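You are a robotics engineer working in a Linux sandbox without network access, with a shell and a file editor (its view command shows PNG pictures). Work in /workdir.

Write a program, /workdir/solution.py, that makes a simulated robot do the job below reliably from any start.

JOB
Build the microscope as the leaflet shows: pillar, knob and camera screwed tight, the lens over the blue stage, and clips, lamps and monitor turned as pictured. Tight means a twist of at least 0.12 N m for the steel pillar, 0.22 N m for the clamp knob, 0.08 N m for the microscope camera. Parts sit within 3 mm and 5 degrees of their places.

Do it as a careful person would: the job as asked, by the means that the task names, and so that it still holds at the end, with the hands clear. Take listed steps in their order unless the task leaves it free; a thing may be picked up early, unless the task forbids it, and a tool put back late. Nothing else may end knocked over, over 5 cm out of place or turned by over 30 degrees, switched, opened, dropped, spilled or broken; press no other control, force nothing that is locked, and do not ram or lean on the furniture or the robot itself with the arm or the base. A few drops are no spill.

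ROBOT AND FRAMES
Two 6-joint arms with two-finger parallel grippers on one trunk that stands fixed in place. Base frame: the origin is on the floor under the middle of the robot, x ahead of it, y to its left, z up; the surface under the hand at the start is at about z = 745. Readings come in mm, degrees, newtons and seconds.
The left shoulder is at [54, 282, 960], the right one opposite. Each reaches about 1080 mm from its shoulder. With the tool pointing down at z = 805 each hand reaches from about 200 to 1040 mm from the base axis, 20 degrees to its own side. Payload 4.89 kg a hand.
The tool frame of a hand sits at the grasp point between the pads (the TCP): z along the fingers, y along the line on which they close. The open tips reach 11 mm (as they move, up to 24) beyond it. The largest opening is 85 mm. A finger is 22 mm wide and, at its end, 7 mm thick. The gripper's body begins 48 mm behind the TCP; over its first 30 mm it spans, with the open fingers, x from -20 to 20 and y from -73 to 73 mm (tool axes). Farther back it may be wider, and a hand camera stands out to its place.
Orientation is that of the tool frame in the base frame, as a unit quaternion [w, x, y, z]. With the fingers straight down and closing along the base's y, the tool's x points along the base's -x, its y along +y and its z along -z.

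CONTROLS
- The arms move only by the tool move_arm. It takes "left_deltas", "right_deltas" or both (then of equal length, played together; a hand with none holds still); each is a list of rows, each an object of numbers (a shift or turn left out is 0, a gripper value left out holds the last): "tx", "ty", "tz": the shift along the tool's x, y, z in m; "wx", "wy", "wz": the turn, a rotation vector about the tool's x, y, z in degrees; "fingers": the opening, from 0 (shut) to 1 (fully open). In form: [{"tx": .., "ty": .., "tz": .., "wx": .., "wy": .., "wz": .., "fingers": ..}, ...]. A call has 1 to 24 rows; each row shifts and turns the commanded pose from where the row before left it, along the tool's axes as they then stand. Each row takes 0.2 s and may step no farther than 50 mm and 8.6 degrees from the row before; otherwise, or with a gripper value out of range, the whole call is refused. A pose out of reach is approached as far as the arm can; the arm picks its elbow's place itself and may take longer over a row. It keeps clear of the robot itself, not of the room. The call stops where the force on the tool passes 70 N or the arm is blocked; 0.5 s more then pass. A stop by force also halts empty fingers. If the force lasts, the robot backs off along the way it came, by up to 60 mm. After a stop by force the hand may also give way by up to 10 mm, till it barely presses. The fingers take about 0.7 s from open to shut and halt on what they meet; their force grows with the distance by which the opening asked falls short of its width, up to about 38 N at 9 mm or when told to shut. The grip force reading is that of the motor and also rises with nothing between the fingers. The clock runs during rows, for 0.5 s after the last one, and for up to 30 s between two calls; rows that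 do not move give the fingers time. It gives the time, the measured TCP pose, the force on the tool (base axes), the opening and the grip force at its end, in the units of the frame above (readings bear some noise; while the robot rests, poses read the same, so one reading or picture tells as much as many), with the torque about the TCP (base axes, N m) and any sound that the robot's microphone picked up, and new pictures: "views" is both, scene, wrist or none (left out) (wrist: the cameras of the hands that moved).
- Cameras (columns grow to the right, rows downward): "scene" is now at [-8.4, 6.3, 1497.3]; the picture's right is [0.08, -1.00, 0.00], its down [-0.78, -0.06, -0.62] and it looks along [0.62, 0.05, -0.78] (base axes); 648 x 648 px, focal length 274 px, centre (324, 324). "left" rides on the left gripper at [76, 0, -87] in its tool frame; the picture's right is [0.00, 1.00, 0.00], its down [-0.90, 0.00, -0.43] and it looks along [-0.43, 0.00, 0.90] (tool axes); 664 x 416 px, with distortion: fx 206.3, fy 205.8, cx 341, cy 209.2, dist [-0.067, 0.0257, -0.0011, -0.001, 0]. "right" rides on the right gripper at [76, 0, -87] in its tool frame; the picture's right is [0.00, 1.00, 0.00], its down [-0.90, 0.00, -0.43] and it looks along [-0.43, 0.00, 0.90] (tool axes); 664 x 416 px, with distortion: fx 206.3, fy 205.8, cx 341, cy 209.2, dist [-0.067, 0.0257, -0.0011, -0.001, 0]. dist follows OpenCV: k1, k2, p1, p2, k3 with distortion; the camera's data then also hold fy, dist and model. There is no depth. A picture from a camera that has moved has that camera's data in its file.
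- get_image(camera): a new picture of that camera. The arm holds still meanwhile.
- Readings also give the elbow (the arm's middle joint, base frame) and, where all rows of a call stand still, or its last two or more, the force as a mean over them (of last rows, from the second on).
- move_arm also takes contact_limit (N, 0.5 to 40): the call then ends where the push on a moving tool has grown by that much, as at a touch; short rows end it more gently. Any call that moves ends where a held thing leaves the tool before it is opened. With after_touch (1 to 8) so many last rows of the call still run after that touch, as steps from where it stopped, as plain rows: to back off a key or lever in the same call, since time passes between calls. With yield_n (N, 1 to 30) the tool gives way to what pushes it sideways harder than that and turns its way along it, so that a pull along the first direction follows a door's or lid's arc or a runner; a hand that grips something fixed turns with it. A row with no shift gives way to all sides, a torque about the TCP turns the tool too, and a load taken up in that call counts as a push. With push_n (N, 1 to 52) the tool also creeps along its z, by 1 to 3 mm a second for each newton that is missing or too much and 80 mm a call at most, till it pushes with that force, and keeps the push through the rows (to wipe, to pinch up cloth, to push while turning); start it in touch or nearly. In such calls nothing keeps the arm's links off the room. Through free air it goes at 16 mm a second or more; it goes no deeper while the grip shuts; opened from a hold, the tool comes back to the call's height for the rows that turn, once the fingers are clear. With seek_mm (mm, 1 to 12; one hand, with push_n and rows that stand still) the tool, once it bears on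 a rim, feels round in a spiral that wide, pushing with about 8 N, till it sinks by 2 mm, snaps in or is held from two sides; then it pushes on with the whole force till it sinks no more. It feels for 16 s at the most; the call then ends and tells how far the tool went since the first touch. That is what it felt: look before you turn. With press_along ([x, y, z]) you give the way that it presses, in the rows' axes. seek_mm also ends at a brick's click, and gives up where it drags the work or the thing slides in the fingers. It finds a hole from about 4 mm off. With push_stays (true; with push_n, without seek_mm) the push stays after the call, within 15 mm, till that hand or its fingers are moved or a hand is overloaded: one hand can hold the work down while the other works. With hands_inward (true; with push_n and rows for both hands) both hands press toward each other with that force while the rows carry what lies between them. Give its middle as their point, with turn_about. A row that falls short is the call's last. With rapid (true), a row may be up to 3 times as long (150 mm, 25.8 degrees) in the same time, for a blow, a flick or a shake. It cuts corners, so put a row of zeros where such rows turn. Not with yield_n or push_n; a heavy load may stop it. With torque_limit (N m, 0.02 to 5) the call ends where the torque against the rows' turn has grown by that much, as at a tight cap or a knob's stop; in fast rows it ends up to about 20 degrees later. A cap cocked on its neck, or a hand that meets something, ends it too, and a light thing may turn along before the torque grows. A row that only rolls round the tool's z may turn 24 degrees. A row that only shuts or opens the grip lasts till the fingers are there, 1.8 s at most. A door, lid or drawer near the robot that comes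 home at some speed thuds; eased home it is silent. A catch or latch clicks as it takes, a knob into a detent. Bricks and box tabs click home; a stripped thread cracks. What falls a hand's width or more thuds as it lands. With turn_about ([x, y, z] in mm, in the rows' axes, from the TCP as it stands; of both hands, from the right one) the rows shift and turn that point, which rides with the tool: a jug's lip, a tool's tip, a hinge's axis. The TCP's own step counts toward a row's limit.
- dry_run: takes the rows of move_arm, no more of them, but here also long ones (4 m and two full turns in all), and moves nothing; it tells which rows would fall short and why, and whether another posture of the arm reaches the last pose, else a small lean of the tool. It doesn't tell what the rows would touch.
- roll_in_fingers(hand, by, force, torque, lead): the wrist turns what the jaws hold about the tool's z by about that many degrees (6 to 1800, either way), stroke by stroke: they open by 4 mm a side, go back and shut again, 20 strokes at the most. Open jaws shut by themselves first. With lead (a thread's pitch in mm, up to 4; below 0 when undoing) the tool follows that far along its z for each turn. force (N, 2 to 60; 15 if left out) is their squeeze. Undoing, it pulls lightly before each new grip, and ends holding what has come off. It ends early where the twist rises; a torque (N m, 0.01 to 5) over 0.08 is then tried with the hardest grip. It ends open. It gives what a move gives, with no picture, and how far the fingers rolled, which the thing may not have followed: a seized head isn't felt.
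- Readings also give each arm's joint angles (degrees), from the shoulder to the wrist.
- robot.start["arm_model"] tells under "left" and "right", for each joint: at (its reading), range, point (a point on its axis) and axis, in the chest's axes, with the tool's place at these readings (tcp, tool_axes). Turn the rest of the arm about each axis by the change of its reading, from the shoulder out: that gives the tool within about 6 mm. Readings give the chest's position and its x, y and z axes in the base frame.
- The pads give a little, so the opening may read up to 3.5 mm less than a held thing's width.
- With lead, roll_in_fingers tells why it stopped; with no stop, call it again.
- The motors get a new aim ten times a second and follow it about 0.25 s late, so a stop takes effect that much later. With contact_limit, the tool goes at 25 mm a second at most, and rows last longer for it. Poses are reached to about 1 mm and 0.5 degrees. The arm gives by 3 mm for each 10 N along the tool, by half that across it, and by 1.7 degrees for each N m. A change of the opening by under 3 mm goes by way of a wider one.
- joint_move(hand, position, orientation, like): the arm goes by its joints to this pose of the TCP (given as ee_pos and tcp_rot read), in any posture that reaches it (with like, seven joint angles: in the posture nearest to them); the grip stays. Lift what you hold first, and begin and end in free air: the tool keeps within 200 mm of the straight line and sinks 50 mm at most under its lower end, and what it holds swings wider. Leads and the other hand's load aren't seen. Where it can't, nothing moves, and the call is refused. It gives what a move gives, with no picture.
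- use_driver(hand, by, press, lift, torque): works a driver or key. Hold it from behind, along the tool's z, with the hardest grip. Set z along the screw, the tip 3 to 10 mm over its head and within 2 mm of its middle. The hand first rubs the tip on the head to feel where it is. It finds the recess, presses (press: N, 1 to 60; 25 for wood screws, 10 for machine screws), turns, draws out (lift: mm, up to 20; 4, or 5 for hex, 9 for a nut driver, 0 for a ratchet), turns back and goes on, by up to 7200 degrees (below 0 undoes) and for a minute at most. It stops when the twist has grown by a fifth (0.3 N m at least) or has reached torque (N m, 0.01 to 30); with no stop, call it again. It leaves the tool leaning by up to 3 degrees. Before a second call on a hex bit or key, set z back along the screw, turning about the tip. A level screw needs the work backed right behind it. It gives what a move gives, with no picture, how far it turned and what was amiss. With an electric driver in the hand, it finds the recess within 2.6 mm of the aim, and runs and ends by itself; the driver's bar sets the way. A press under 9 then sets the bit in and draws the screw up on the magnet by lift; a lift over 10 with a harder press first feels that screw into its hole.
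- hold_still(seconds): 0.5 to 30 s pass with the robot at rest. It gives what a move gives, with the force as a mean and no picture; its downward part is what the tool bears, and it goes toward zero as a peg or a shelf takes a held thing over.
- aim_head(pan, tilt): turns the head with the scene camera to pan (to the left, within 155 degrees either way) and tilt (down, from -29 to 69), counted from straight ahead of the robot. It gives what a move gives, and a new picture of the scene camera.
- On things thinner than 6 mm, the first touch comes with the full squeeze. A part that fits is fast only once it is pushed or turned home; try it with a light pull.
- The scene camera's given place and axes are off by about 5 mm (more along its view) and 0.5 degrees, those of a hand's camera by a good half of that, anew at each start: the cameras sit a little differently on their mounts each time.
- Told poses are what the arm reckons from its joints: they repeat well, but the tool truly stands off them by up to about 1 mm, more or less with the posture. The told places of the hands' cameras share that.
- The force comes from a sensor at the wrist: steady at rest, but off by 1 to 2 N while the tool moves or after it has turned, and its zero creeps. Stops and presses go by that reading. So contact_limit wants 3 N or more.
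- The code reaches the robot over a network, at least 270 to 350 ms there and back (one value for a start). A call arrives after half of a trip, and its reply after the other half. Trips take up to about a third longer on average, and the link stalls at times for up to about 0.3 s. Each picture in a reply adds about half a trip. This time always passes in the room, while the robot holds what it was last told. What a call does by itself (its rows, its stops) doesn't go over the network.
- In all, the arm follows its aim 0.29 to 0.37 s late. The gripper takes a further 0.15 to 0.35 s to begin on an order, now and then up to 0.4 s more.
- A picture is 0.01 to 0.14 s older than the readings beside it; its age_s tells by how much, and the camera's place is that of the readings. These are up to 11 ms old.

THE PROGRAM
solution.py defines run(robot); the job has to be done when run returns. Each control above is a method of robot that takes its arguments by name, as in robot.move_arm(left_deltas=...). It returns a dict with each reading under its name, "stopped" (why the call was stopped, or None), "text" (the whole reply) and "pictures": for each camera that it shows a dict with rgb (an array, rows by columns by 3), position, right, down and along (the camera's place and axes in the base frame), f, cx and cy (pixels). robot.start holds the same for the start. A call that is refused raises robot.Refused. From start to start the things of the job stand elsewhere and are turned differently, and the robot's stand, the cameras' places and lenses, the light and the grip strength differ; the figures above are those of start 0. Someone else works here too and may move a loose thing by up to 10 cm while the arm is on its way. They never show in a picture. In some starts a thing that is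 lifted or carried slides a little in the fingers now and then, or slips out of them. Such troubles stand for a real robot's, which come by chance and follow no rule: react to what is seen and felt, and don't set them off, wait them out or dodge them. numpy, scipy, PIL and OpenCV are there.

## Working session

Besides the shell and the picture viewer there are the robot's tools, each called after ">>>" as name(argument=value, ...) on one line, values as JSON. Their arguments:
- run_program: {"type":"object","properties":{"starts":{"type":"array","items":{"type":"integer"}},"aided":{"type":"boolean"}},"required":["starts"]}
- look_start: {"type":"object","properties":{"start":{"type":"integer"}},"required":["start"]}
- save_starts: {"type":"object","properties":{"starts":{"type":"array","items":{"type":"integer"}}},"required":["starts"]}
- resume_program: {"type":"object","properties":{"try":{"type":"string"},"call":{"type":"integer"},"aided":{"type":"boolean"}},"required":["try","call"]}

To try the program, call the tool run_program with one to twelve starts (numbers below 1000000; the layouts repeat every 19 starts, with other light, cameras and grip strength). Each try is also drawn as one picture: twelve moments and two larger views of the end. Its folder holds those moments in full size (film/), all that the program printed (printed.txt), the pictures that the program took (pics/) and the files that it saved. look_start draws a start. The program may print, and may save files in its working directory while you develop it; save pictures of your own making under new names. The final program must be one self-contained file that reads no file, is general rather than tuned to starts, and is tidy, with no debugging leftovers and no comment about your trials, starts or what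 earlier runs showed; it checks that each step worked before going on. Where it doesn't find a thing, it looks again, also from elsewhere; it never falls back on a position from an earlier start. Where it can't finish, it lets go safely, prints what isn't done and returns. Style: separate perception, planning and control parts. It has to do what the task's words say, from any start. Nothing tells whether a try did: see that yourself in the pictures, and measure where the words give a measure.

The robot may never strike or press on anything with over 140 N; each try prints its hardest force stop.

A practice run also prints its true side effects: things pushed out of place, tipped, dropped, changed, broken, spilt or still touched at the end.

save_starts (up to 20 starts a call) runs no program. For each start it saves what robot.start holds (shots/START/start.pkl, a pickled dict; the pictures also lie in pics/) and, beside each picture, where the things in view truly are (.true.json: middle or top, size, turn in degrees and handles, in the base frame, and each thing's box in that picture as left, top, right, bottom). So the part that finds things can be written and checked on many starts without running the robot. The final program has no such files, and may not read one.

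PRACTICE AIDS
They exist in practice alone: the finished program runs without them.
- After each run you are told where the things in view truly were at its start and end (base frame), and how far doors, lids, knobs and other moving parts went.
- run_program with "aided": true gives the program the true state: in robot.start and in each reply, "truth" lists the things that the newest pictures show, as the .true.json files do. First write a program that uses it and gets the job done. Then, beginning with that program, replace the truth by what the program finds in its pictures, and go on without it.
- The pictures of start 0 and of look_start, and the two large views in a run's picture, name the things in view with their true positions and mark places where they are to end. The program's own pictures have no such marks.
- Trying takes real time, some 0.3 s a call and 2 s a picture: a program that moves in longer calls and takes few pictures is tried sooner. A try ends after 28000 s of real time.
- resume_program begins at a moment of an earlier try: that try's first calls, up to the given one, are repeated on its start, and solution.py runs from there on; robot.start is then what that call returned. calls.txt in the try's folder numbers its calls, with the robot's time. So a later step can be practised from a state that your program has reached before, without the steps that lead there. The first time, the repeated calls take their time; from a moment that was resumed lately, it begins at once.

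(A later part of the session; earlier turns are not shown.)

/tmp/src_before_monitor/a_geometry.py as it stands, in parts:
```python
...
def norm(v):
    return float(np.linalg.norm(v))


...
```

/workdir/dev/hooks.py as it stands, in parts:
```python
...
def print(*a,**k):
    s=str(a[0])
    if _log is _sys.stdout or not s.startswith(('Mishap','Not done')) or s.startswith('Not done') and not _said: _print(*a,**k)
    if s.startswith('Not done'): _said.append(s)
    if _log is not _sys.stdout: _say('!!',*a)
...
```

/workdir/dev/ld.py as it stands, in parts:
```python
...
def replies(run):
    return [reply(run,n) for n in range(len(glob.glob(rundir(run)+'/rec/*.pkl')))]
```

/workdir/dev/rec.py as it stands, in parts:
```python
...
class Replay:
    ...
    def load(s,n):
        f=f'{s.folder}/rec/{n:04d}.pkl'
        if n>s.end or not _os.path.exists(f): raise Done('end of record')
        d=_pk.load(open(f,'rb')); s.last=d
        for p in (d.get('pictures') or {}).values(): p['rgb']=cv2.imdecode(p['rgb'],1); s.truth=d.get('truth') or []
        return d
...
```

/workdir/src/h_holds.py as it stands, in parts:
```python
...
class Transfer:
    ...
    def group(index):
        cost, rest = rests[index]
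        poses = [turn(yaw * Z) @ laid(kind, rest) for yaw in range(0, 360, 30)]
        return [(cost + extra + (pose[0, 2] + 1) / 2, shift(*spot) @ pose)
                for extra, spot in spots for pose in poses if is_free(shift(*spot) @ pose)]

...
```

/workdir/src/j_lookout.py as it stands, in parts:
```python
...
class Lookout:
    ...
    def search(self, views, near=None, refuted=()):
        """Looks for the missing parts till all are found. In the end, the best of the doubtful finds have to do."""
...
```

View /tmp/a.png

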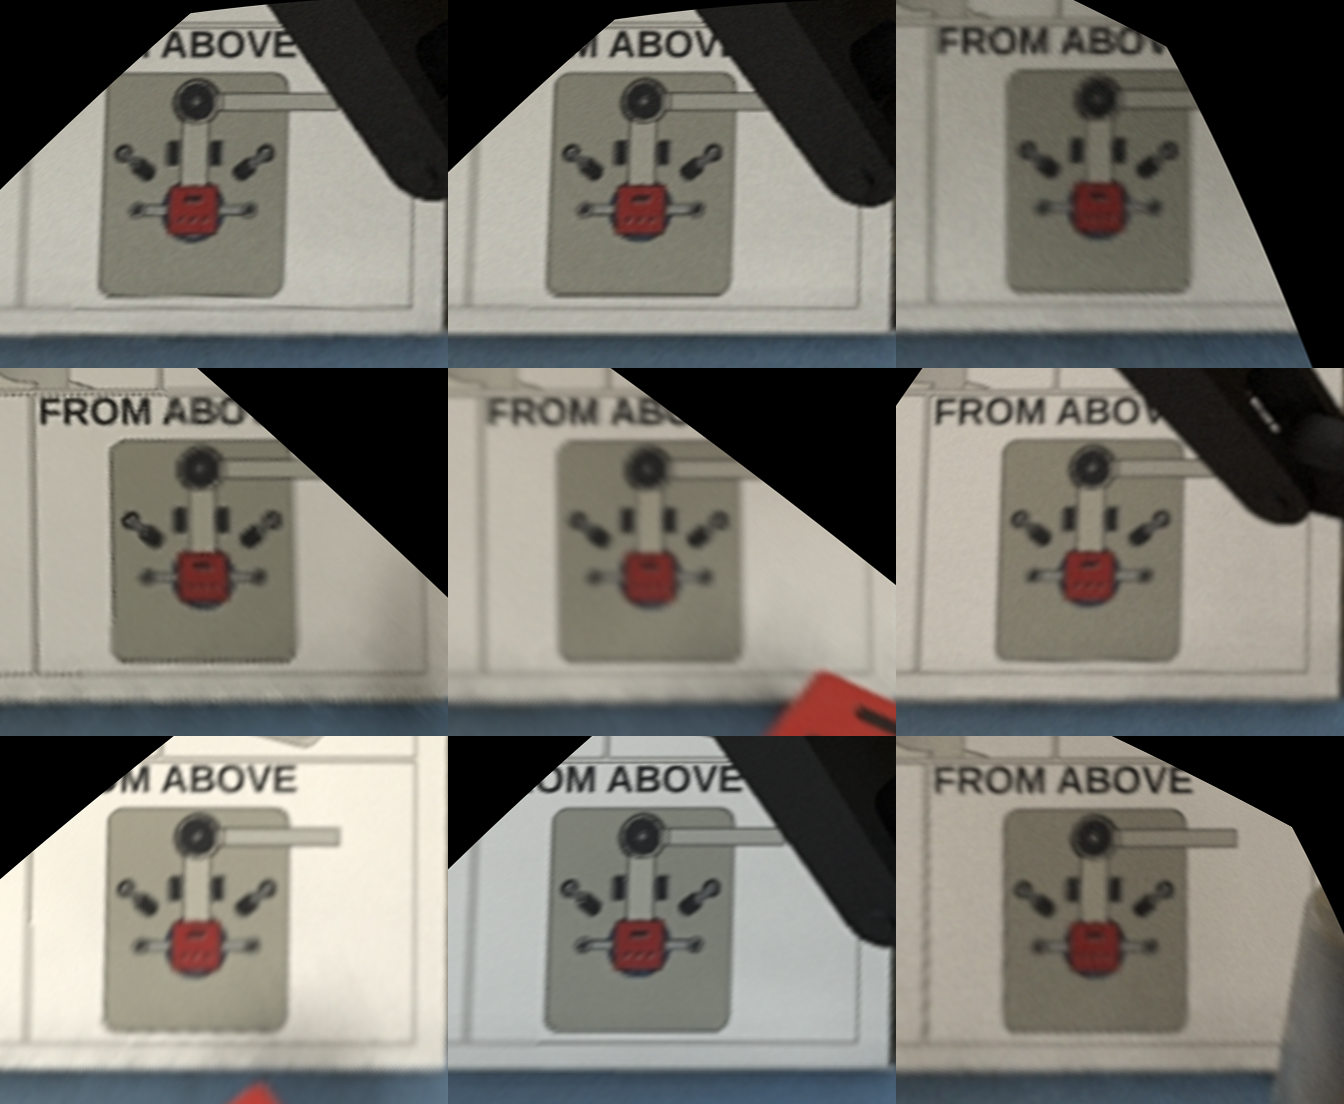

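```bash
cd /workdir; cat > /tmp/t4.py <<'EOF'
import pickle,cv2,numpy as np
out=pickle.load(open('/tmp/panel.pkl','rb'))
g=lambda im:cv2.cvtColor(im,cv2.COLOR_RGB2GRAY).astype(np.float32)
ref=g(out[8][3]); box=(slice(170,760),slice(255,745)); T=ref[box]; acc=[]
for o in out[:20]:
    im=g(o[3]); r=cv2.matchTemplate(im,T,cv2.TM_CCOEFF_NORMED); _,_,_,loc=cv2.minMaxLoc(r)
    H=np.float32([[1,0,loc[0]],[0,1,loc[1]],[0,0,1]])
    try: c,H=cv2.findTransformECC(T,im,H,cv2.MOTION_HOMOGRAPHY,(3,100,1e-6))
    except: continue
    if c>0.95:
        w=cv2.warpPerspective(im,H,T.shape[::-1],flags=cv2.WARP_INVERSE_MAP|cv2.INTER_CUBIC); acc.append((w-w.mean())/w.std())
A=np.mean(acc,0); print(len(acc))
# base edges
gx=np.gradient(A,axis=1); gy=np.gradient(A,axis=0)
ys=np.r_[140:520:10]; xs=np.r_[60:170:10,320:420:10]
l=np.polyfit(ys,[np.argmin(gx[y,:35]) for y in ys],1); r=np.polyfit(ys,[455+np.argmax(gx[y,455:]) for y in ys],1)
t=np.polyfit(xs,[np.argmin(gy[:35,x]) for x in xs],1); b=np.polyfit(xs,[555+np.argmax(gy[555:,x]) for x in xs],1)
def cross(v,h):
    y=(h[0]*v[1]+h[1])/(1-h[0]*v[0]); return v[0]*y+v[1],y
src=np.float32([cross(l,t),cross(r,t),cross(r,b),cross(l,b)]); S=6
px=lambda x,y:((x+95)*S,(135-y)*S)
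dst=np.float32([px(-86,128.2),px(86,128.2),px(86,-79.7),px(-86,-79.7)])
B=cv2.warpPerspective(A,cv2.getPerspectiveTransform(src,dst),(190*S,225*S),flags=cv2.INTER_CUBIC)
# best mirror axis of each lamp
for s in(-1,1):
    res=[]
    for ang in np.arange(25,55,0.5):
        for off in np.arange(-3,3,0.2):
            d=np.array([-s*np.cos(np.radians(ang)),-np.sin(np.radians(ang))]); n=np.array([-d[1],d[0]])
            a,c=np.meshgrid(np.arange(-9,35,0.5),np.arange(-10,10.1,0.5))
            P=np.array([s*66,52])+a[...,None]*d+(c[...,None]+off)*n
            v=cv2.remap(B,np.float32(np.dstack(px(P[...,0],P[...,1]))),None,1); res.append((((v-v[::-1])**2).mean(),ang,off))
    print(s,min(res))
C=cv2.cvtColor(cv2.normalize(B,None,0,255,cv2.NORM_MINMAX).astype(np.uint8),cv2.COLOR_GRAY2BGR)
I=lambda p:tuple(int(v) for v in p)
for s in(-1,1):
    cv2.line(C,I(px(s*79.2,62.4)),I(px(0,0)),(0,255,0),1); cv2.circle(C,I(px(s*66,52)),8*S,(0,255,0),1); cv2.line(C,I(px(s*65,0)),I(px(0,0)),(0,255,0),1)
cv2.imwrite('/tmp/a.png',C[:1000])
EOF
python3 /tmp/t4.py
```

```text
14
-1 (np.float32(0.013533081), np.float64(38.0), np.float64(-0.1999999999999975))
1 (np.float32(0.020660024), np.float64(39.0), np.float64(-0.799999999999998))
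```

View /tmp/a.png

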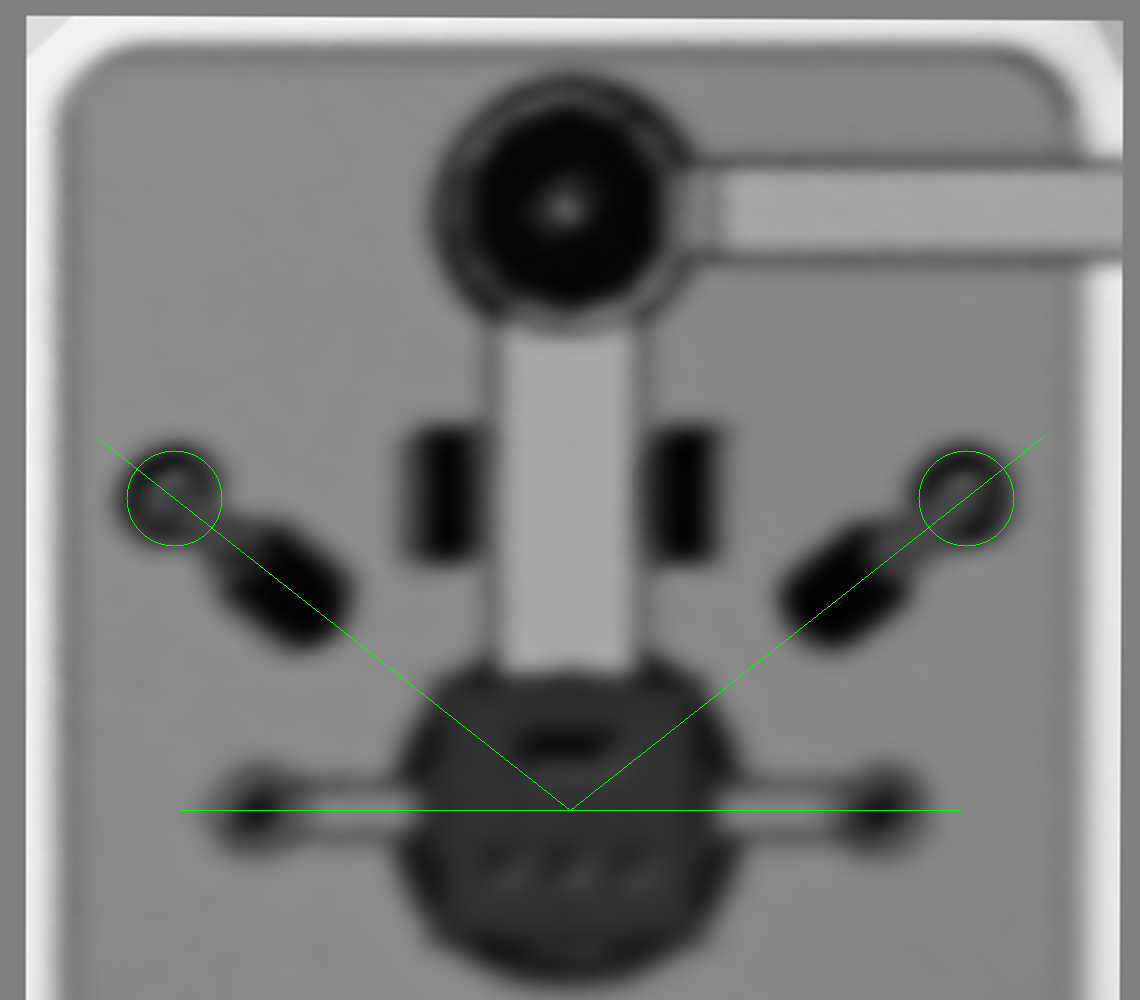

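```bash
cd /workdir; tail -c 600 runs/025_start114/replies.txt; echo; cat runs/025_start114/printed.txt; grep -l "truly" -r runs/025_start114 --include=*.txt; ls runs/025_start114/film; cat > /tmp/t5.py <<'EOF'
import glob,pickle,numpy as np
w=lambda a:(a+180)%360-180
E={'lamp':[],'clip':[],'monitor':[]}
for d in sorted(glob.glob('/workdir/runs/02[0-3]*')):
    last={}
    for f in sorted(glob.glob(d+'/rec/*.pkl'))[-70:]:
        T=pickle.load(open(f,'rb')).get('truth') or []
        b=[t for t in T if t['name']=='microscope base']
        if not b: continue
        b=b[0]; a=np.radians(b['yaw'])
        for t in T:
            k=t['name'].split()[-1]; s=np.sign(np.subtract(t['centre'],b['centre'])[:2]@[np.cos(a),np.sin(a)])
            if k in E and (k!='monitor' or t['centre'][2]>930): last[k,s]=w(t['yaw']-b['yaw']-{'lamp':-90-s*51.8,'clip':90+90*s,'monitor':0}[k])
    for (k,s),v in last.items(): E[k].append(round(float(v),1))
for k in E: print(k,sorted(E[k]))
EOF
python3 /tmp/t5.py
```

```text
grasp_force: 0.1
left_joint angles: [-24.8, -22.0, 0.0, 121.8, 99.7, 90.1, -24.7]
left_elbow: [-81.2, 347.1, 1354.0]
right_ee_pos: [412.5, -344.1, 1041.4]
right_tcp_rot: [0.0, -0.001, 1.0, 0.001]
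right_wrist_force: [4.4, 0.1, 1.6]
right_torque: [-0.1, 0.7, -0.05]
right_opening: 70.1
right_grasp_force: 0.1
right_joint angles: [-9.8, -20.8, 0.0, 121.6, 100.9, 89.9, -9.8]
right_elbow: [-87.1, -388.1, 1357.0]
left joints allow a turn about the tool's z of: [150.0, -200.0]
chest position: [0.0, -0.0, 960.2]
chest axes: [[1.0, 0.0, 0.0], [0.0, 1.0, 0.0], [0.0, 0.0, 1.0]]
head pan, tilt: [4.9, 52.4]

END calls 881 pictures 162 real 1900 cpu 178 mem 296
00_0s.png
01_49s.png
02_131s.png
03_221s.png
04_349s.png
05_545s.png
06_869s.png
07_1181s.png
08_1454s.png
09_1727s.png
10_2133s.png
11_2657s.png
lamp [-1.8, -1.8, -1.2, -1.2, -1.2, -1.2, -1.2, -1.2, -1.2, -0.8, -0.8, -0.8, -0.2, -0.2, -0.2, -0.2, -0.2, -0.2, -0.2, -0.2, 0.2, 0.2, 0.2, 0.2, 0.2, 0.2, 0.2, 0.8, 0.8, 0.8, 0.8, 0.8, 1.2, 1.2, 1.2, 1.2, 1.2, 1.2, 1.2, 1.2, 1.2, 1.2, 1.8, 1.8, 1.8, 1.8, 2.2, 2.2, 113.2]
clip [-2.0, -1.0, -1.0, -1.0, -1.0, -1.0, -1.0, -1.0, -1.0, -1.0, -1.0, 0.0, 0.0, 0.0, 0.0, 0.0, 0.0, 0.0, 0.0, 0.0, 0.0, 0.0, 0.0, 0.0, 0.0, 0.0, 0.0, 0.0, 0.0, 0.0, 0.0, 0.0, 0.0, 0.0, 1.0, 1.0, 1.0, 1.0, 1.0, 1.0, 1.0, 1.0, 1.0, 1.0, 1.0, 1.0, 1.0, 1.0, 98.0]
monitor [-2.0, -1.0, -1.0, -1.0, -1.0, -1.0, 0.0, 0.0, 0.0, 0.0, 0.0, 0.0, 0.0, 0.0, 0.0, 0.0, 0.0, 0.0, 0.0, 0.0, 1.0]
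```

```bash
cd /workdir; grep -n "twist\|rolled\|crack" runs/025_start114/replies.txt | cut -c1-220 | head -40; grep -h "heard" runs/025_*/replies.txt | sort | uniq -c; for d in runs/025_*; do echo $d $(grep -c "thud" $d/replies.txt); done; head -30 runs/025_start114/replies.txt | cut -c1-150
```

```text
7232:fingers rolled: 720.0
7257:fingers rolled: 664.0
7259:stopped: the twist at the wrist rose to the torque asked for
7283:fingers rolled: 0.0
7285:stopped: the twist at the wrist rose to the torque asked for
10400:fingers rolled: 720.0
10425:fingers rolled: 720.0
10450:fingers rolled: 720.0
10475:fingers rolled: 7.0
10477:stopped: the twist at the wrist rose to the torque asked for
10501:fingers rolled: 4.0
10503:stopped: the twist at the wrist rose to the torque asked for
13667:fingers rolled: 720.0
13692:fingers rolled: 720.0
runs/025_start114 0
runs/025_start115 0
runs/025_start116 0
runs/025_start117 0
runs/025_start118 0
runs/025_start119 0
runs/025_start120 0
runs/025_start122 0
#### 0 start {}
clock: 0.0
left_ee_pos: [702.0, 350.2, 1024.2]
left_tcp_rot: [0.001, -0.001, 1.0, 0.0]
left_wrist_force: [0.0, 0.0, 0.0]
left_torque: [0.0, 0.0, 0.0]
left_opening: 85.1
left_grasp_force: 0.0
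left_joint angles: [-5.8, 20.7, 0.0, 82.8, 103.6, 90.0, -5.7]
left_elbow: [210.0, 428.0, 1357.9]
right_ee_pos: [646.8, -203.2, 1001.5]
right_tcp_rot: [0.0, 0.0, 1.0, 0.0]
right_wrist_force: [0.0, 0.0, 0.0]
right_torque: [0.0, 0.0, 0.0]
right_opening: 85.1
right_grasp_force: 0.0
right_joint angles: [7.9, 18.9, 0.0, 88.7, 107.6, 90.0, 7.9]
right_elbow: [194.9, -393.9, 1361.9]
chest position: [0.0, -0.0, 960.2]
chest axes: [[1.0, 0.0, 0.0], [0.0, 1.0, 0.0], [0.0, 0.0, 1.0]]
head pan, tilt: [4.5, 53.8]
#### 1 move_arm {'left_deltas': '19 rows'}
clock: 4.9
left_ee_pos: [416.2, 446.9, 1044.7]
left_tcp_rot: [0.0, 0.002, 1.0, -0.001]
left_wrist_force: [-0.4, 0.6, 0.7]
left_torque: [-0.06, -0.06, -0.01]
left_opening: 85.1
left_grasp_force: 0.0
left_joint angles: [-26.4, -21.3, 0.0, 121.5, 100.1, 89.9, -26.6]
```

```bash
cd /workdir; cat > dev/summ.py <<'EOF'
import sys,glob,re,collections,numpy as np
for d in sorted(sum([glob.glob('/workdir/runs/%s*'%p) for p in sys.argv[1:]],[])):
    R=open(d+'/replies.txt').read().split('#### ')[1:]; rolls=[]; tw=[]; stops=collections.Counter(); fmax=(0,0); snd=[]
    val=lambda r,k:np.array(eval(re.search(k+r': (\[.*?\])',r).group(1)))
    for i,r in enumerate(R):
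        h=r.split('\n')[0]; s=re.search(r'^stopped: (.*)',r,re.M)
        if 'roll_in' in h and 'fingers rolled' in r: rolls.append('%s:%d%s'%(re.search(r"'torque': ([\d.]+)",h).group(1),float(re.search(r'fingers rolled: (\S+)',r).group(1)),'T' if s and 'asked' in s.group(1) else '?' if s else ''))
        elif s: stops[s.group(1)[:38]]+=1
        if 'push_stays' in h:
            k=('left' if 'left_d' in h else 'right')+'_torque'; tw.append(round(float(val(r,k)[2]-val(R[i+1],k)[2]),2))
        if 'left_wrist_force' in r: fmax=max(fmax,*((round(float(np.linalg.norm(val(r,k+'_wrist_force')))),i) for k in('left','right')))
        for w in('thud','crack'):
            if w in r: snd.append((i,w))
    print(d[14:],' '.join(rolls),'twist',tw,'Fmax',fmax,snd,{k:v for k,v in stops.items() if 'push' not in k and 'touch' not in k})
    P=[l.strip() for l in open(d+'/printed.txt') if not l.startswith('END')]
    if P: print('    ',' '.join(P).replace('Mishap: ',''))
EOF
python3 dev/summ.py 025
```

```text
025_start114 0.2:720 0.2:664T 0.2:0T 0.37:720 0.37:720 0.37:720 0.37:7T 0.37:4T 0.12:720 0.12:720 twist [0.17] Fmax (20, 768) [] {}
025_start115 0.2:720 0.2:667T 0.2:0T 0.37:720 0.37:720 0.37:720 0.37:7T 0.37:10T 0.12:720 0.12:720 twist [0.15] Fmax (16, 717) [] {}
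025_start116 0.2:720 0.2:720 0.2:0T 0.2:0T 0.37:720 0.37:720 0.37:720 0.37:36T 0.37:0T 0.12:720 0.12:720 0.12:720 0.12:720 twist [0.11, 0.18] Fmax (22, 715) [] {}
025_start117 0.2:720 0.2:720 0.2:9T 0.2:0T 0.37:720 0.37:720 0.37:720 0.37:19T 0.37:0T 0.12:720 0.12:720 twist [0.18] Fmax (20, 683) [] {}
025_start118 0.2:720 0.2:672T 0.2:1T 0.37:720 0.37:720 0.37:720 0.37:9T 0.37:0T 0.12:720 0.12:720 twist [0.2] Fmax (17, 718) [] {}
025_start119 0.2:720 0.2:720 0.2:4T 0.2:0T 0.37:720 0.37:720 0.37:720 0.37:27T 0.37:0T 0.12:720 0.12:720 twist [0.18] Fmax (25, 479) [] {}
025_start120 0.2:720 0.2:677T 0.2:0T 0.37:720 0.37:720 0.37:720 0.37:8T 0.37:0T 0.12:720 0.12:720 twist [0.14] Fmax (19, 698) [] {}
025_start122 0.2:720 0.2:669T 0.2:0T 0.37:720 0.37:720 0.37:720 0.37:8T 0.37:5T 0.12:720 0.12:720 twist [0.19] Fmax (20, 867) [] {}
```

>>> run_program(starts=[121,123,124,125,126,127,128,129], aided=false)

```text
start 121: the program ran to its end; ended at 2681 s after 924 calls; force stops 0; side effects: none; picture: runs/026_start121/film.png
truly, at the start (base frame, mm): microscope base middle [522.0, 29.0, 764.0], turned -101.0 degrees; stage plate middle [399.0, 402.0, 766.0], turned -87.0 degrees; stage clip middle [474.0, 264.0, 764.0], turned 1.0 degrees; spot lamp middle [542.0, 394.0, 763.0], turned -77.0 degrees; stage clip middle [499.0, 168.0, 754.0], turned -141.0 degrees; spot lamp middle [288.0, 294.0, 753.0], turned 178.0 degrees; spacer sleeve middle [675.0, -291.0, 760.0], turned 90.0 degrees; focus arm middle [457.0, -251.0, 775.0], turned -167.0 degrees; brass washer middle [405.0, 297.0, 764.0], turned -87.0 degrees; zoom lens middle [665.0, -387.0, 791.0], turned -176.0 degrees; small monitor middle [603.0, 368.0, 814.0], turned -87.0 degrees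; steel pillar middle [581.0, -133.0, 828.0], turned -90.0 degrees; clamp knob middle [283.0, -145.0, 754.0], turned 31.0 degrees; microscope camera middle [318.0, 85.0, 768.0], turned 38.0 degrees; parts board middle [484.0, -217.0, 756.0], turned -90.0 degrees; microscope leaflet middle [762.0, 29.0, 878.0], turned -90.0 degrees
truly, at the end (base frame, mm): microscope base middle [523.0, 28.0, 764.0], turned -101.0 degrees; stage plate middle [499.0, 33.0, 767.0], turned -141.0 degrees; stage clip middle [492.0, -4.0, 773.0], turned 79.0 degrees; spot lamp middle [551.0, 78.0, 803.0], turned -138.0 degrees; stage clip middle [506.0, 69.0, 773.0], turned -101.0 degrees; spot lamp middle [531.0, -28.0, 803.0], turned 118.0 degrees; spacer sleeve middle [597.0, 15.0, 817.0], turned 54.0 degrees; focus arm middle [541.0, -6.0, 881.0], turned -101.0 degrees; brass washer middle [598.0, 14.0, 903.0], turned -110.0 degrees; zoom lens middle [500.0, 33.0, 870.0], turned -166.0 degrees; small monitor middle [583.0, -63.0, 935.0], turned -100.0 degrees; clamp knob middle [597.0, 14.0, 914.0], turned -3.0 degrees; microscope camera middle [499.0, 33.0, 934.0], turned -10.0 degrees; peg board middle [494.0, 352.0, 759.0], turned -87.0 degrees; parts board middle [484.0, -217.0, 756.0], turned -90.0 degrees
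END calls 925 pictures 176 real 2472 cpu 194 mem 294

start 123: the program ran to its end; ended at 2777 s after 949 calls; force stops 0; side effects: none; picture: runs/026_start123/film.png
truly, at the start (base frame, mm): microscope base middle [557.0, 7.0, 764.0], turned -93.0 degrees; stage plate middle [515.0, 303.0, 766.0], turned -94.0 degrees; stage clip middle [646.0, 444.0, 754.0], turned -40.0 degrees; spot lamp middle [602.0, 254.0, 763.0], turned -164.0 degrees; stage clip middle [417.0, 248.0, 754.0], turned -148.0 degrees; spot lamp middle [466.0, 422.0, 753.0], turned 179.0 degrees; spacer sleeve middle [720.0, -269.0, 790.0], turned 18.0 degrees; focus arm middle [438.0, -294.0, 775.0], turned -155.0 degrees; brass washer middle [506.0, 198.0, 764.0], turned -94.0 degrees; zoom lens middle [570.0, -433.0, 791.0], turned -52.0 degrees; small monitor middle [713.0, 242.0, 814.0], turned -94.0 degrees; steel pillar middle [632.0, -163.0, 828.0], turned -89.0 degrees; clamp knob middle [551.0, -183.0, 764.0], turned -12.0 degrees; microscope camera middle [795.0, -259.0, 768.0], turned 120.0 degrees; parts board middle [536.0, -250.0, 756.0], turned -89.0 degrees; peg board middle [603.0, 241.0, 759.0], turned -94.0 degrees
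truly, at the end (base frame, mm): microscope base middle [557.0, 6.0, 764.0], turned -93.0 degrees; stage plate middle [533.0, 7.0, 767.0], turned -128.0 degrees; stage clip middle [535.0, 45.0, 773.0], turned -94.0 degrees; spot lamp middle [578.0, 59.0, 803.0], turned -134.0 degrees; stage clip middle [531.0, -30.0, 773.0], turned 88.0 degrees; spot lamp middle [573.0, -49.0, 803.0], turned 125.0 degrees; spacer sleeve middle [632.0, 2.0, 817.0], turned 37.0 degrees; focus arm middle [580.0, -26.0, 882.0], turned -93.0 degrees; brass washer middle [633.0, 1.0, 903.0], turned -117.0 degrees; zoom lens middle [533.0, 7.0, 870.0], turned -37.0 degrees; small monitor middle [629.0, -76.0, 935.0], turned -94.0 degrees; steel pillar middle [633.0, 2.0, 845.0], turned -75.0 degrees; clamp knob middle [633.0, 2.0, 914.0], turned -27.0 degrees; microscope camera middle [533.0, 7.0, 934.0], turned 118.0 degrees; parts board middle [536.0, -250.0, 756.0], turned -89.0 degrees; peg board middle [603.0, 241.0, 759.0], turned -94.0 degrees
END calls 950 pictures 181 real 2396 cpu 191 mem 294

start 124: the program ran to its end; ended at 2685 s after 885 calls; force stops 0; side effects: none; picture: runs/026_start124/film.png
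truly, at the start (base frame, mm): microscope base middle [461.0, -31.0, 764.0], turned -90.0 degrees; stage plate middle [421.0, 330.0, 766.0], turned -99.0 degrees; stage clip middle [318.0, 256.0, 754.0], turned 122.0 degrees; spot lamp middle [466.0, 188.0, 763.0], turned 19.0 degrees; stage clip middle [556.0, 121.0, 756.0], turned -94.0 degrees; spot lamp middle [621.0, 333.0, 764.0], turned 171.0 degrees; spacer sleeve middle [387.0, -154.0, 790.0], turned -149.0 degrees; focus arm middle [462.0, -444.0, 775.0], turned 149.0 degrees; brass washer middle [405.0, 226.0, 764.0], turned -99.0 degrees; zoom lens middle [759.0, -346.0, 791.0], turned -33.0 degrees; small monitor middle [614.0, 254.0, 814.0], turned -99.0 degrees; steel pillar middle [560.0, -240.0, 828.0], turned -90.0 degrees; clamp knob middle [680.0, -323.0, 754.0], turned 104.0 degrees; microscope camera middle [277.0, -257.0, 768.0], turned -113.0 degrees; microscope leaflet middle [769.0, -50.0, 878.0], turned -90.0 degrees; peg board middle [504.0, 261.0, 759.0], turned -99.0 degrees
truly, at the end (base frame, mm): microscope base middle [461.0, -31.0, 764.0], turned -90.0 degrees; stage plate middle [437.0, -32.0, 767.0], turned -143.0 degrees; stage clip middle [437.0, 6.0, 773.0], turned -91.0 degrees; spot lamp middle [480.0, 23.0, 803.0], turned -129.0 degrees; stage clip middle [437.0, -69.0, 773.0], turned 92.0 degrees; spot lamp middle [480.0, -86.0, 803.0], turned 130.0 degrees; spacer sleeve middle [537.0, -31.0, 817.0], turned -138.0 degrees; focus arm middle [485.0, -61.0, 882.0], turned -90.0 degrees; brass washer middle [538.0, -31.0, 903.0], turned -120.0 degrees; zoom lens middle [438.0, -31.0, 870.0], turned -26.0 degrees; small monitor middle [537.0, -109.0, 935.0], turned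 -91.0 degrees; steel pillar middle [537.0, -31.0, 845.0], turned -65.0 degrees; clamp knob middle [537.0, -31.0, 914.0], turned 108.0 degrees; microscope camera middle [438.0, -31.0, 934.0], turned -117.0 degrees; parts board middle [463.0, -325.0, 756.0], turned -90.0 degrees; peg board middle [504.0, 261.0, 759.0], turned -99.0 degrees
END calls 886 pictures 166 real 2356 cpu 179 mem 294

start 125: the program ran to its end; ended at 2879 s after 1023 calls; force stops 0; side effects: ms camera on the floor; picture: runs/026_start125/film.png
truly, at the start (base frame, mm): microscope base middle [540.0, -24.0, 764.0], turned -106.0 degrees; stage plate middle [440.0, 345.0, 766.0], turned -95.0 degrees; stage clip middle [585.0, 118.0, 754.0], turned -19.0 degrees; spot lamp middle [334.0, 366.0, 753.0], turned -2.0 degrees; stage clip middle [392.0, 133.0, 754.0], turned 122.0 degrees; spot lamp middle [534.0, 332.0, 763.0], turned -123.0 degrees; spacer sleeve middle [761.0, -301.0, 759.0], turned -91.0 degrees; focus arm middle [515.0, -333.0, 775.0], turned -91.0 degrees; brass washer middle [430.0, 240.0, 764.0], turned -95.0 degrees; zoom lens middle [764.0, -412.0, 766.0], turned -111.0 degrees; small monitor middle [637.0, 281.0, 814.0], turned -95.0 degrees; steel pillar middle [660.0, -206.0, 828.0], turned -91.0 degrees; clamp knob middle [353.0, -276.0, 754.0], turned 58.0 degrees; microscope camera middle [630.0, -280.0, 778.0], turned -161.0 degrees; parts board middle [560.0, -289.0, 756.0], turned -91.0 degrees; microscope leaflet middle [817.0, -25.0, 878.0], turned -88.0 degrees
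truly, at the end (base frame, mm): microscope base middle [540.0, -25.0, 764.0], turned -106.0 degrees; stage plate middle [517.0, -18.0, 767.0], turned -133.0 degrees; stage clip middle [507.0, -54.0, 773.0], turned 74.0 degrees; spot lamp middle [543.0, -82.0, 803.0], turned 110.0 degrees; stage clip middle [528.0, 18.0, 773.0], turned -105.0 degrees; spot lamp middle [573.0, 22.0, 803.0], turned -143.0 degrees; spacer sleeve middle [613.0, -46.0, 817.0], turned -37.0 degrees; focus arm middle [555.0, -61.0, 882.0], turned -105.0 degrees; brass washer middle [613.0, -46.0, 903.0], turned -118.0 degrees; zoom lens middle [517.0, -20.0, 870.0], turned -57.0 degrees; small monitor middle [637.0, 281.0, 814.0], turned -95.0 degrees; clamp knob middle [613.0, -46.0, 914.0], turned 49.0 degrees; microscope camera middle [586.0, 120.0, 22.0], turned 157.0 degrees; peg board middle [527.0, 281.0, 759.0], turned -95.0 degrees; parts board middle [560.0, -289.0, 756.0], turned -91.0 degrees
Not done: the focus arm is not turned as pictured.
END calls 1024 pictures 223 real 2574 cpu 332 mem 327

start 126: the program ran to its end; ended at 2704 s after 918 calls; force stops 0; side effects: none; picture: runs/026_start126/film.png
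truly, at the start (base frame, mm): microscope base middle [503.0, 40.0, 764.0], turned -1.0 degrees; stage plate middle [347.0, 365.0, 766.0], turned -94.0 degrees; stage clip middle [326.0, 109.0, 754.0], turned -72.0 degrees; spot lamp middle [346.0, 466.0, 753.0], turned 32.0 degrees; stage clip middle [502.0, 505.0, 754.0], turned 123.0 degrees; spot lamp middle [431.0, 445.0, 760.0], turned 171.0 degrees; spacer sleeve middle [296.0, -97.0, 790.0], turned -21.0 degrees; focus arm middle [408.0, -270.0, 775.0], turned -19.0 degrees; brass washer middle [340.0, 261.0, 764.0], turned -94.0 degrees; zoom lens middle [599.0, -260.0, 801.0], turned 144.0 degrees; small monitor middle [545.0, 308.0, 814.0], turned -94.0 degrees; steel pillar middle [569.0, -137.0, 828.0], turned -92.0 degrees; clamp knob middle [420.0, -419.0, 754.0], turned -141.0 degrees; microscope camera middle [479.0, -108.0, 778.0], turned -86.0 degrees; peg board middle [435.0, 305.0, 759.0], turned -94.0 degrees; microscope leaflet middle [756.0, 28.0, 878.0], turned -90.0 degrees
truly, at the end (base frame, mm): microscope base middle [502.0, 41.0, 764.0], turned 0.0 degrees; stage plate middle [501.0, 17.0, 767.0], turned -133.0 degrees; stage clip middle [464.0, 17.0, 773.0], turned -1.0 degrees; spot lamp middle [448.0, 60.0, 803.0], turned -39.0 degrees; stage clip middle [539.0, 17.0, 773.0], turned 180.0 degrees; spot lamp middle [556.0, 59.0, 803.0], turned -142.0 degrees; spacer sleeve middle [502.0, 117.0, 817.0], turned -7.0 degrees; focus arm middle [532.0, 65.0, 882.0], turned -1.0 degrees; brass washer middle [502.0, 118.0, 903.0], turned -114.0 degrees; zoom lens middle [501.0, 17.0, 870.0], turned 147.0 degrees; small monitor middle [580.0, 116.0, 935.0], turned -1.0 degrees;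 clamp knob middle [502.0, 117.0, 914.0], turned -104.0 degrees; microscope camera middle [501.0, 17.0, 935.0], turned -105.0 degrees; peg board middle [435.0, 305.0, 759.0], turned -94.0 degrees; parts board middle [469.0, -219.0, 756.0], turned -92.0 degrees
END calls 919 pictures 170 real 2430 cpu 198 mem 298

start 127: the program ran to its end; ended at 2746 s after 930 calls; force stops 0; side effects: none; picture: runs/026_start127/film.png
truly, at the start (base frame, mm): microscope base middle [531.0, 15.0, 764.0], turned 112.0 degrees; stage plate middle [480.0, 339.0, 766.0], turned -97.0 degrees; stage clip middle [554.0, 391.0, 764.0], turned 54.0 degrees; spot lamp middle [701.0, 68.0, 753.0], turned -9.0 degrees; stage clip middle [625.0, 198.0, 764.0], turned -57.0 degrees; spot lamp middle [733.0, 300.0, 755.0], turned 114.0 degrees; spacer sleeve middle [697.0, -42.0, 790.0], turned -45.0 degrees; focus arm middle [532.0, -377.0, 775.0], turned -16.0 degrees; brass washer middle [468.0, 234.0, 764.0], turned -97.0 degrees; zoom lens middle [406.0, -216.0, 791.0], turned 55.0 degrees; small monitor middle [675.0, 270.0, 814.0], turned -97.0 degrees; steel pillar middle [697.0, -205.0, 828.0], turned -87.0 degrees; clamp knob middle [694.0, -307.0, 764.0], turned 15.0 degrees; microscope camera middle [790.0, -379.0, 767.0], turned 89.0 degrees; parts board middle [604.0, -295.0, 756.0], turned -87.0 degrees; peg board middle [566.0, 273.0, 759.0], turned -97.0 degrees
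truly, at the end (base frame, mm): microscope base middle [531.0, 15.0, 764.0], turned 112.0 degrees; stage plate middle [554.0, 24.0, 767.0], turned -124.0 degrees; stage clip middle [567.0, -11.0, 773.0], turned 111.0 degrees; spot lamp middle [534.0, -42.0, 803.0], turned 72.0 degrees; stage clip middle [540.0, 59.0, 773.0], turned -67.0 degrees; spot lamp middle [494.0, 59.0, 803.0], turned -28.0 degrees; spacer sleeve middle [461.0, -13.0, 817.0], turned -37.0 degrees; focus arm middle [497.0, 34.0, 882.0], turned 112.0 degrees; brass washer middle [460.0, -13.0, 903.0], turned -126.0 degrees; zoom lens middle [553.0, 24.0, 870.0], turned 39.0 degrees; small monitor middle [431.0, 59.0, 935.0], turned 111.0 degrees; clamp knob middle [460.0, -13.0, 914.0], turned 24.0 degrees; microscope camera middle [553.0, 24.0, 935.0], turned -22.0 degrees; peg board middle [566.0, 273.0, 759.0], turned -97.0 degrees; parts board middle [604.0, -295.0, 756.0], turned -87.0 degrees
END calls 931 pictures 176 real 2524 cpu 191 mem 295

start 128: the program ran to its end; ended at 2364 s after 796 calls; force stops 0; side effects: none; picture: runs/026_start128/film.png
truly, at the start (base frame, mm): microscope base middle [513.0, -77.0, 764.0], turned 173.0 degrees; stage plate middle [370.0, 270.0, 766.0], turned -90.0 degrees; stage clip middle [466.0, 88.0, 756.0], turned 77.0 degrees; spot lamp middle [281.0, 95.0, 753.0], turned -100.0 degrees; stage clip middle [711.0, 238.0, 754.0], turned -115.0 degrees; spot lamp middle [482.0, 169.0, 763.0], turned 41.0 degrees; spacer sleeve middle [359.0, -221.0, 800.0], turned -59.0 degrees; focus arm middle [395.0, -427.0, 775.0], turned -143.0 degrees; brass washer middle [370.0, 165.0, 764.0], turned -90.0 degrees; zoom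 lens middle [648.0, -385.0, 791.0], turned 28.0 degrees; small monitor middle [572.0, 225.0, 814.0], turned -90.0 degrees; steel pillar middle [560.0, -240.0, 828.0], turned -90.0 degrees; clamp knob middle [331.0, 19.0, 754.0], turned 62.0 degrees; microscope camera middle [328.0, -97.0, 768.0], turned -86.0 degrees; microscope leaflet middle [770.0, -49.0, 878.0], turned -90.0 degrees; peg board middle [462.0, 215.0, 759.0], turned -90.0 degrees
truly, at the end (base frame, mm): microscope base middle [513.0, -77.0, 764.0], turned 173.0 degrees; stage plate middle [516.0, -53.0, 767.0], turned -125.0 degrees; stage clip middle [553.0, -59.0, 773.0], turned 174.0 degrees; spot lamp middle [457.0, -89.0, 803.0], turned 31.0 degrees; stage clip middle [479.0, -49.0, 773.0], turned -8.0 degrees; spot lamp middle [565.0, -102.0, 803.0], turned 134.0 degrees; spacer sleeve middle [503.0, -152.0, 817.0], turned -53.0 degrees; focus arm middle [480.0, -97.0, 881.0], turned 173.0 degrees; brass washer middle [503.0, -153.0, 903.0], turned -115.0 degrees; zoom lens middle [516.0, -54.0, 869.0], turned 32.0 degrees; small monitor middle [426.0, -143.0, 935.0], turned 173.0 degrees; steel pillar middle [503.0, -153.0, 845.0], turned -76.0 degrees; clamp knob middle [503.0, -153.0, 914.0], turned 21.0 degrees; microscope camera middle [516.0, -54.0, 934.0], turned -127.0 degrees; parts board middle [463.0, -324.0, 756.0], turned -90.0 degrees; peg board middle [462.0, 215.0, 759.0], turned -90.0 degrees
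END calls 797 pictures 149 real 2185 cpu 165 mem 295

start 129: the program ran to its end; ended at 2455 s after 831 calls; force stops 0; side effects: none; picture: runs/026_start129/film.png
truly, at the start (base frame, mm): microscope base middle [590.0, -25.0, 764.0], turned -85.0 degrees; stage plate middle [475.0, 366.0, 766.0], turned -95.0 degrees; stage clip middle [591.0, 355.0, 764.0], turned 1.0 degrees; spot lamp middle [587.0, 164.0, 760.0], turned -10.0 degrees; stage clip middle [618.0, 233.0, 764.0], turned 31.0 degrees; spot lamp middle [580.0, 275.0, 763.0], turned 161.0 degrees; spacer sleeve middle [795.0, -258.0, 790.0], turned -130.0 degrees; focus arm middle [474.0, -316.0, 775.0], turned 137.0 degrees; brass washer middle [466.0, 261.0, 764.0], turned -95.0 degrees; zoom lens middle [612.0, -383.0, 801.0], turned 18.0 degrees; small monitor middle [672.0, 305.0, 814.0], turned -95.0 degrees; steel pillar middle [626.0, -197.0, 828.0], turned -92.0 degrees; clamp knob middle [495.0, 134.0, 754.0], turned -62.0 degrees; microscope camera middle [423.0, -4.0, 768.0], turned -36.0 degrees; microscope leaflet middle [854.0, 32.0, 878.0], turned -94.0 degrees; peg board middle [562.0, 304.0, 759.0], turned -95.0 degrees
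truly, at the end (base frame, mm): microscope base middle [590.0, -24.0, 764.0], turned -85.0 degrees; stage plate middle [566.0, -27.0, 767.0], turned -129.0 degrees; stage clip middle [570.0, -64.0, 773.0], turned 96.0 degrees; spot lamp middle [613.0, -77.0, 803.0], turned 135.0 degrees; stage clip middle [563.0, 11.0, 773.0], turned -84.0 degrees; spot lamp middle [603.0, 31.0, 803.0], turned -122.0 degrees; spacer sleeve middle [666.0, -18.0, 817.0], turned -106.0 degrees; focus arm middle [617.0, -52.0, 882.0], turned -85.0 degrees; brass washer middle [666.0, -17.0, 903.0], turned -123.0 degrees; zoom lens middle [567.0, -26.0, 870.0], turned 29.0 degrees; small monitor middle [673.0, -95.0, 935.0], turned -85.0 degrees; clamp knob middle [666.0, -17.0, 914.0], turned -105.0 degrees; microscope camera middle [566.0, -26.0, 935.0], turned -68.0 degrees; peg board middle [562.0, 304.0, 759.0], turned -95.0 degrees; parts board middle [526.0, -279.0, 756.0], turned -92.0 degrees
END calls 832 pictures 161 real 2308 cpu 178 mem 295
```

```bash
cd /workdir; python3 dev/summ.py 026; for r in 121 123 124 126 127 128 129; do echo == $r; grep "!!\|ROOM" runs/026_start$r/trace.txt | cut -c1-100 | tr '\n' ';'; echo; done; awk '/==  microscope camera/{f=1} f' runs/026_start125/trace.txt | grep -v "plan none" | cut -c1-170 | head -40
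```

```text
026_start121 0.2:720 0.2:673T 0.2:0T 0.37:720 0.37:720 0.37:720 0.37:29T 0.37:0T 0.12:720 0.12:720 twist [0.17] Fmax (23, 777) [(713, 'thud')] {}
026_start123 0.2:720 0.2:667T 0.2:0T 0.37:720 0.37:720 0.37:720 0.37:8T 0.37:0T 0.12:720 0.12:720 twist [0.15] Fmax (11, 654) [] {}
026_start124 0.2:720 0.2:665T 0.2:0T 0.37:720 0.37:720 0.37:720 0.37:8T 0.37:0T 0.12:720 0.12:720 twist [0.13] Fmax (18, 774) [] {}
026_start125 0.2:720 0.2:668T 0.2:0T 0.37:720 0.37:720 0.37:720 0.37:9T 0.37:0T twist [] Fmax (6, 581) [(684, 'thud')] {}
     Not done: the focus arm is not turned as pictured.
026_start126 0.2:720 0.2:666T 0.2:0T 0.37:720 0.37:720 0.37:720 0.37:16T 0.37:0T 0.12:720 0.12:720 twist [0.16] Fmax (16, 748) [] {}
026_start127 0.2:720 0.2:665T 0.2:0T 0.37:720 0.37:720 0.37:720 0.37:8T 0.37:0T 0.12:720 0.12:720 twist [0.14] Fmax (17, 760) [] {}
026_start128 0.2:720 0.2:666T 0.2:0T 0.37:720 0.37:720 0.37:720 0.37:37T 0.37:0T 0.12:720 0.12:720 twist [0.16] Fmax (17, 688) [] {}
026_start129 0.2:720 0.2:667T 0.2:0T 0.37:720 0.37:720 0.37:720 0.37:9T 0.37:0T 0.12:720 0.12:720 twist [0.13] Fmax (16, 683) [] {}
== 121
 198 !! Mishap: the base was not to be seen in its place.; 714 !! Mishap: the microscope camera slipped out of the fingers.; 924 !! END calls 925 pictures 176 real 2472 cpu 194 mem 294;
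== 123
 949 !! END calls 950 pictures 181 real 2396 cpu 191 mem 294;
== 124
 885 !! END calls 886 pictures 166 real 2356 cpu 179 mem 294;
== 126
 918 !! END calls 919 pictures 170 real 2430 cpu 198 mem 298;
== 127
 930 !! END calls 931 pictures 176 real 2524 cpu 191 mem 295;
== 128
 389 !! Mishap: the focus arm slipped out of the fingers.; 796 !! END calls 797 pictures 149 real 2185 cpu 165 mem 295;
== 129
 831 !! END calls 832 pictures 161 real 2308 cpu 178 mem 295;
 656 ==  microscope camera cpu130
 663 examine  microscope camera sc0.56 tilt0 at [ 629.3 -281.   777.8]
 665 plan right lean0 w44 costs 0.0 0.0 0.0 open 56 56 0.1s
 670 confirm  microscope camera sc0.75 tilt0 at [ 629.4 -280.9  777.6] [ 0.1 0. -0.2 -0. -0. 0.2]
 675 pinch 44 44.0 [ 0.1  0.2 -0.3]
 679   in hand 0.61 [-0.2 0.1 0.8 0. -2.1 0.4]
 679   track zoom lens 0.41 [-0.7 -0.5 0.1 0. -0. 0.2]
 681   in hand 0.65 [-0.2 0. -0. 0. -0. -0.4]
 681   track zoom lens 0.39 [ 0.2 0.2 0.1 -0. -0. -0.1]
 683   touch 2.7 short [ 0.8 -0.2  1.2]
 683 lowered 3.7 force [ 0.8 -0.2  1.2]
 692 seated  microscope camera sc0.07 tilt0 at [515.5 -20.7 937.8] off seat [ 0. -0.1 3.9 -0. -0. 121.7]
 702 seated  microscope camera sc0.07 tilt0 at [514.9 -20.5 938.7] off seat [ -0.1 -0. 4.4 -0. -0.1 117.7]
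 709 stock missing ['microscope camera']
 721 stock missing ['microscope camera']
 735 stock missing ['microscope camera']
 747 stock missing ['microscope camera']
 762 stock missing ['microscope camera']
 775 stock missing ['microscope camera']
 790 stock  microscope camera sc0.23 tilt102 at [ 746.1 -209.4  769.4]; missing []
 799 examine  microscope camera sc0.12 tilt106 at [ 744.6 -209.2  773.6]
 799 stock missing ['microscope camera']
 799 !! Mishap: the microscope camera was not on its seat.
 800 ==  microscope camera cpu189
 800 SURVEY
 825   track base 0.66 [ 0.3 -0.1 0.2 0. 0. 0. ]
 850   track base 0.69 [-0.1 0. 0.2 0. 0. -0.1]
 850 stock  small monitor sc0.64 tilt0 at [635.4 281.  813.5]; missing ['microscope camera']
 863 stock missing ['microscope camera']
 878 stock missing ['microscope camera']
 891 stock missing ['microscope camera']
 906 stock  microscope camera sc0.27 tilt14 at [ 748.1 -206.2  753.9]; missing []
 916 examine  microscope camera sc0.10 tilt0 at [ 751.  -205.2  768. ]
 916 stock missing ['microscope camera']
 916 SURVEY
 941   track base 0.65 [ 0.2 -0. -0.3 0. 0. 0. ]
 966   track base 0.69 [-0.2 0.1 0.2 0. 0. -0.1]
 966 stock  small monitor sc0.64 tilt0 at [635.3 280.9 813.6]; missing ['microscope camera']
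 978 stock missing ['microscope camera']
 993 stock missing ['microscope camera']
```

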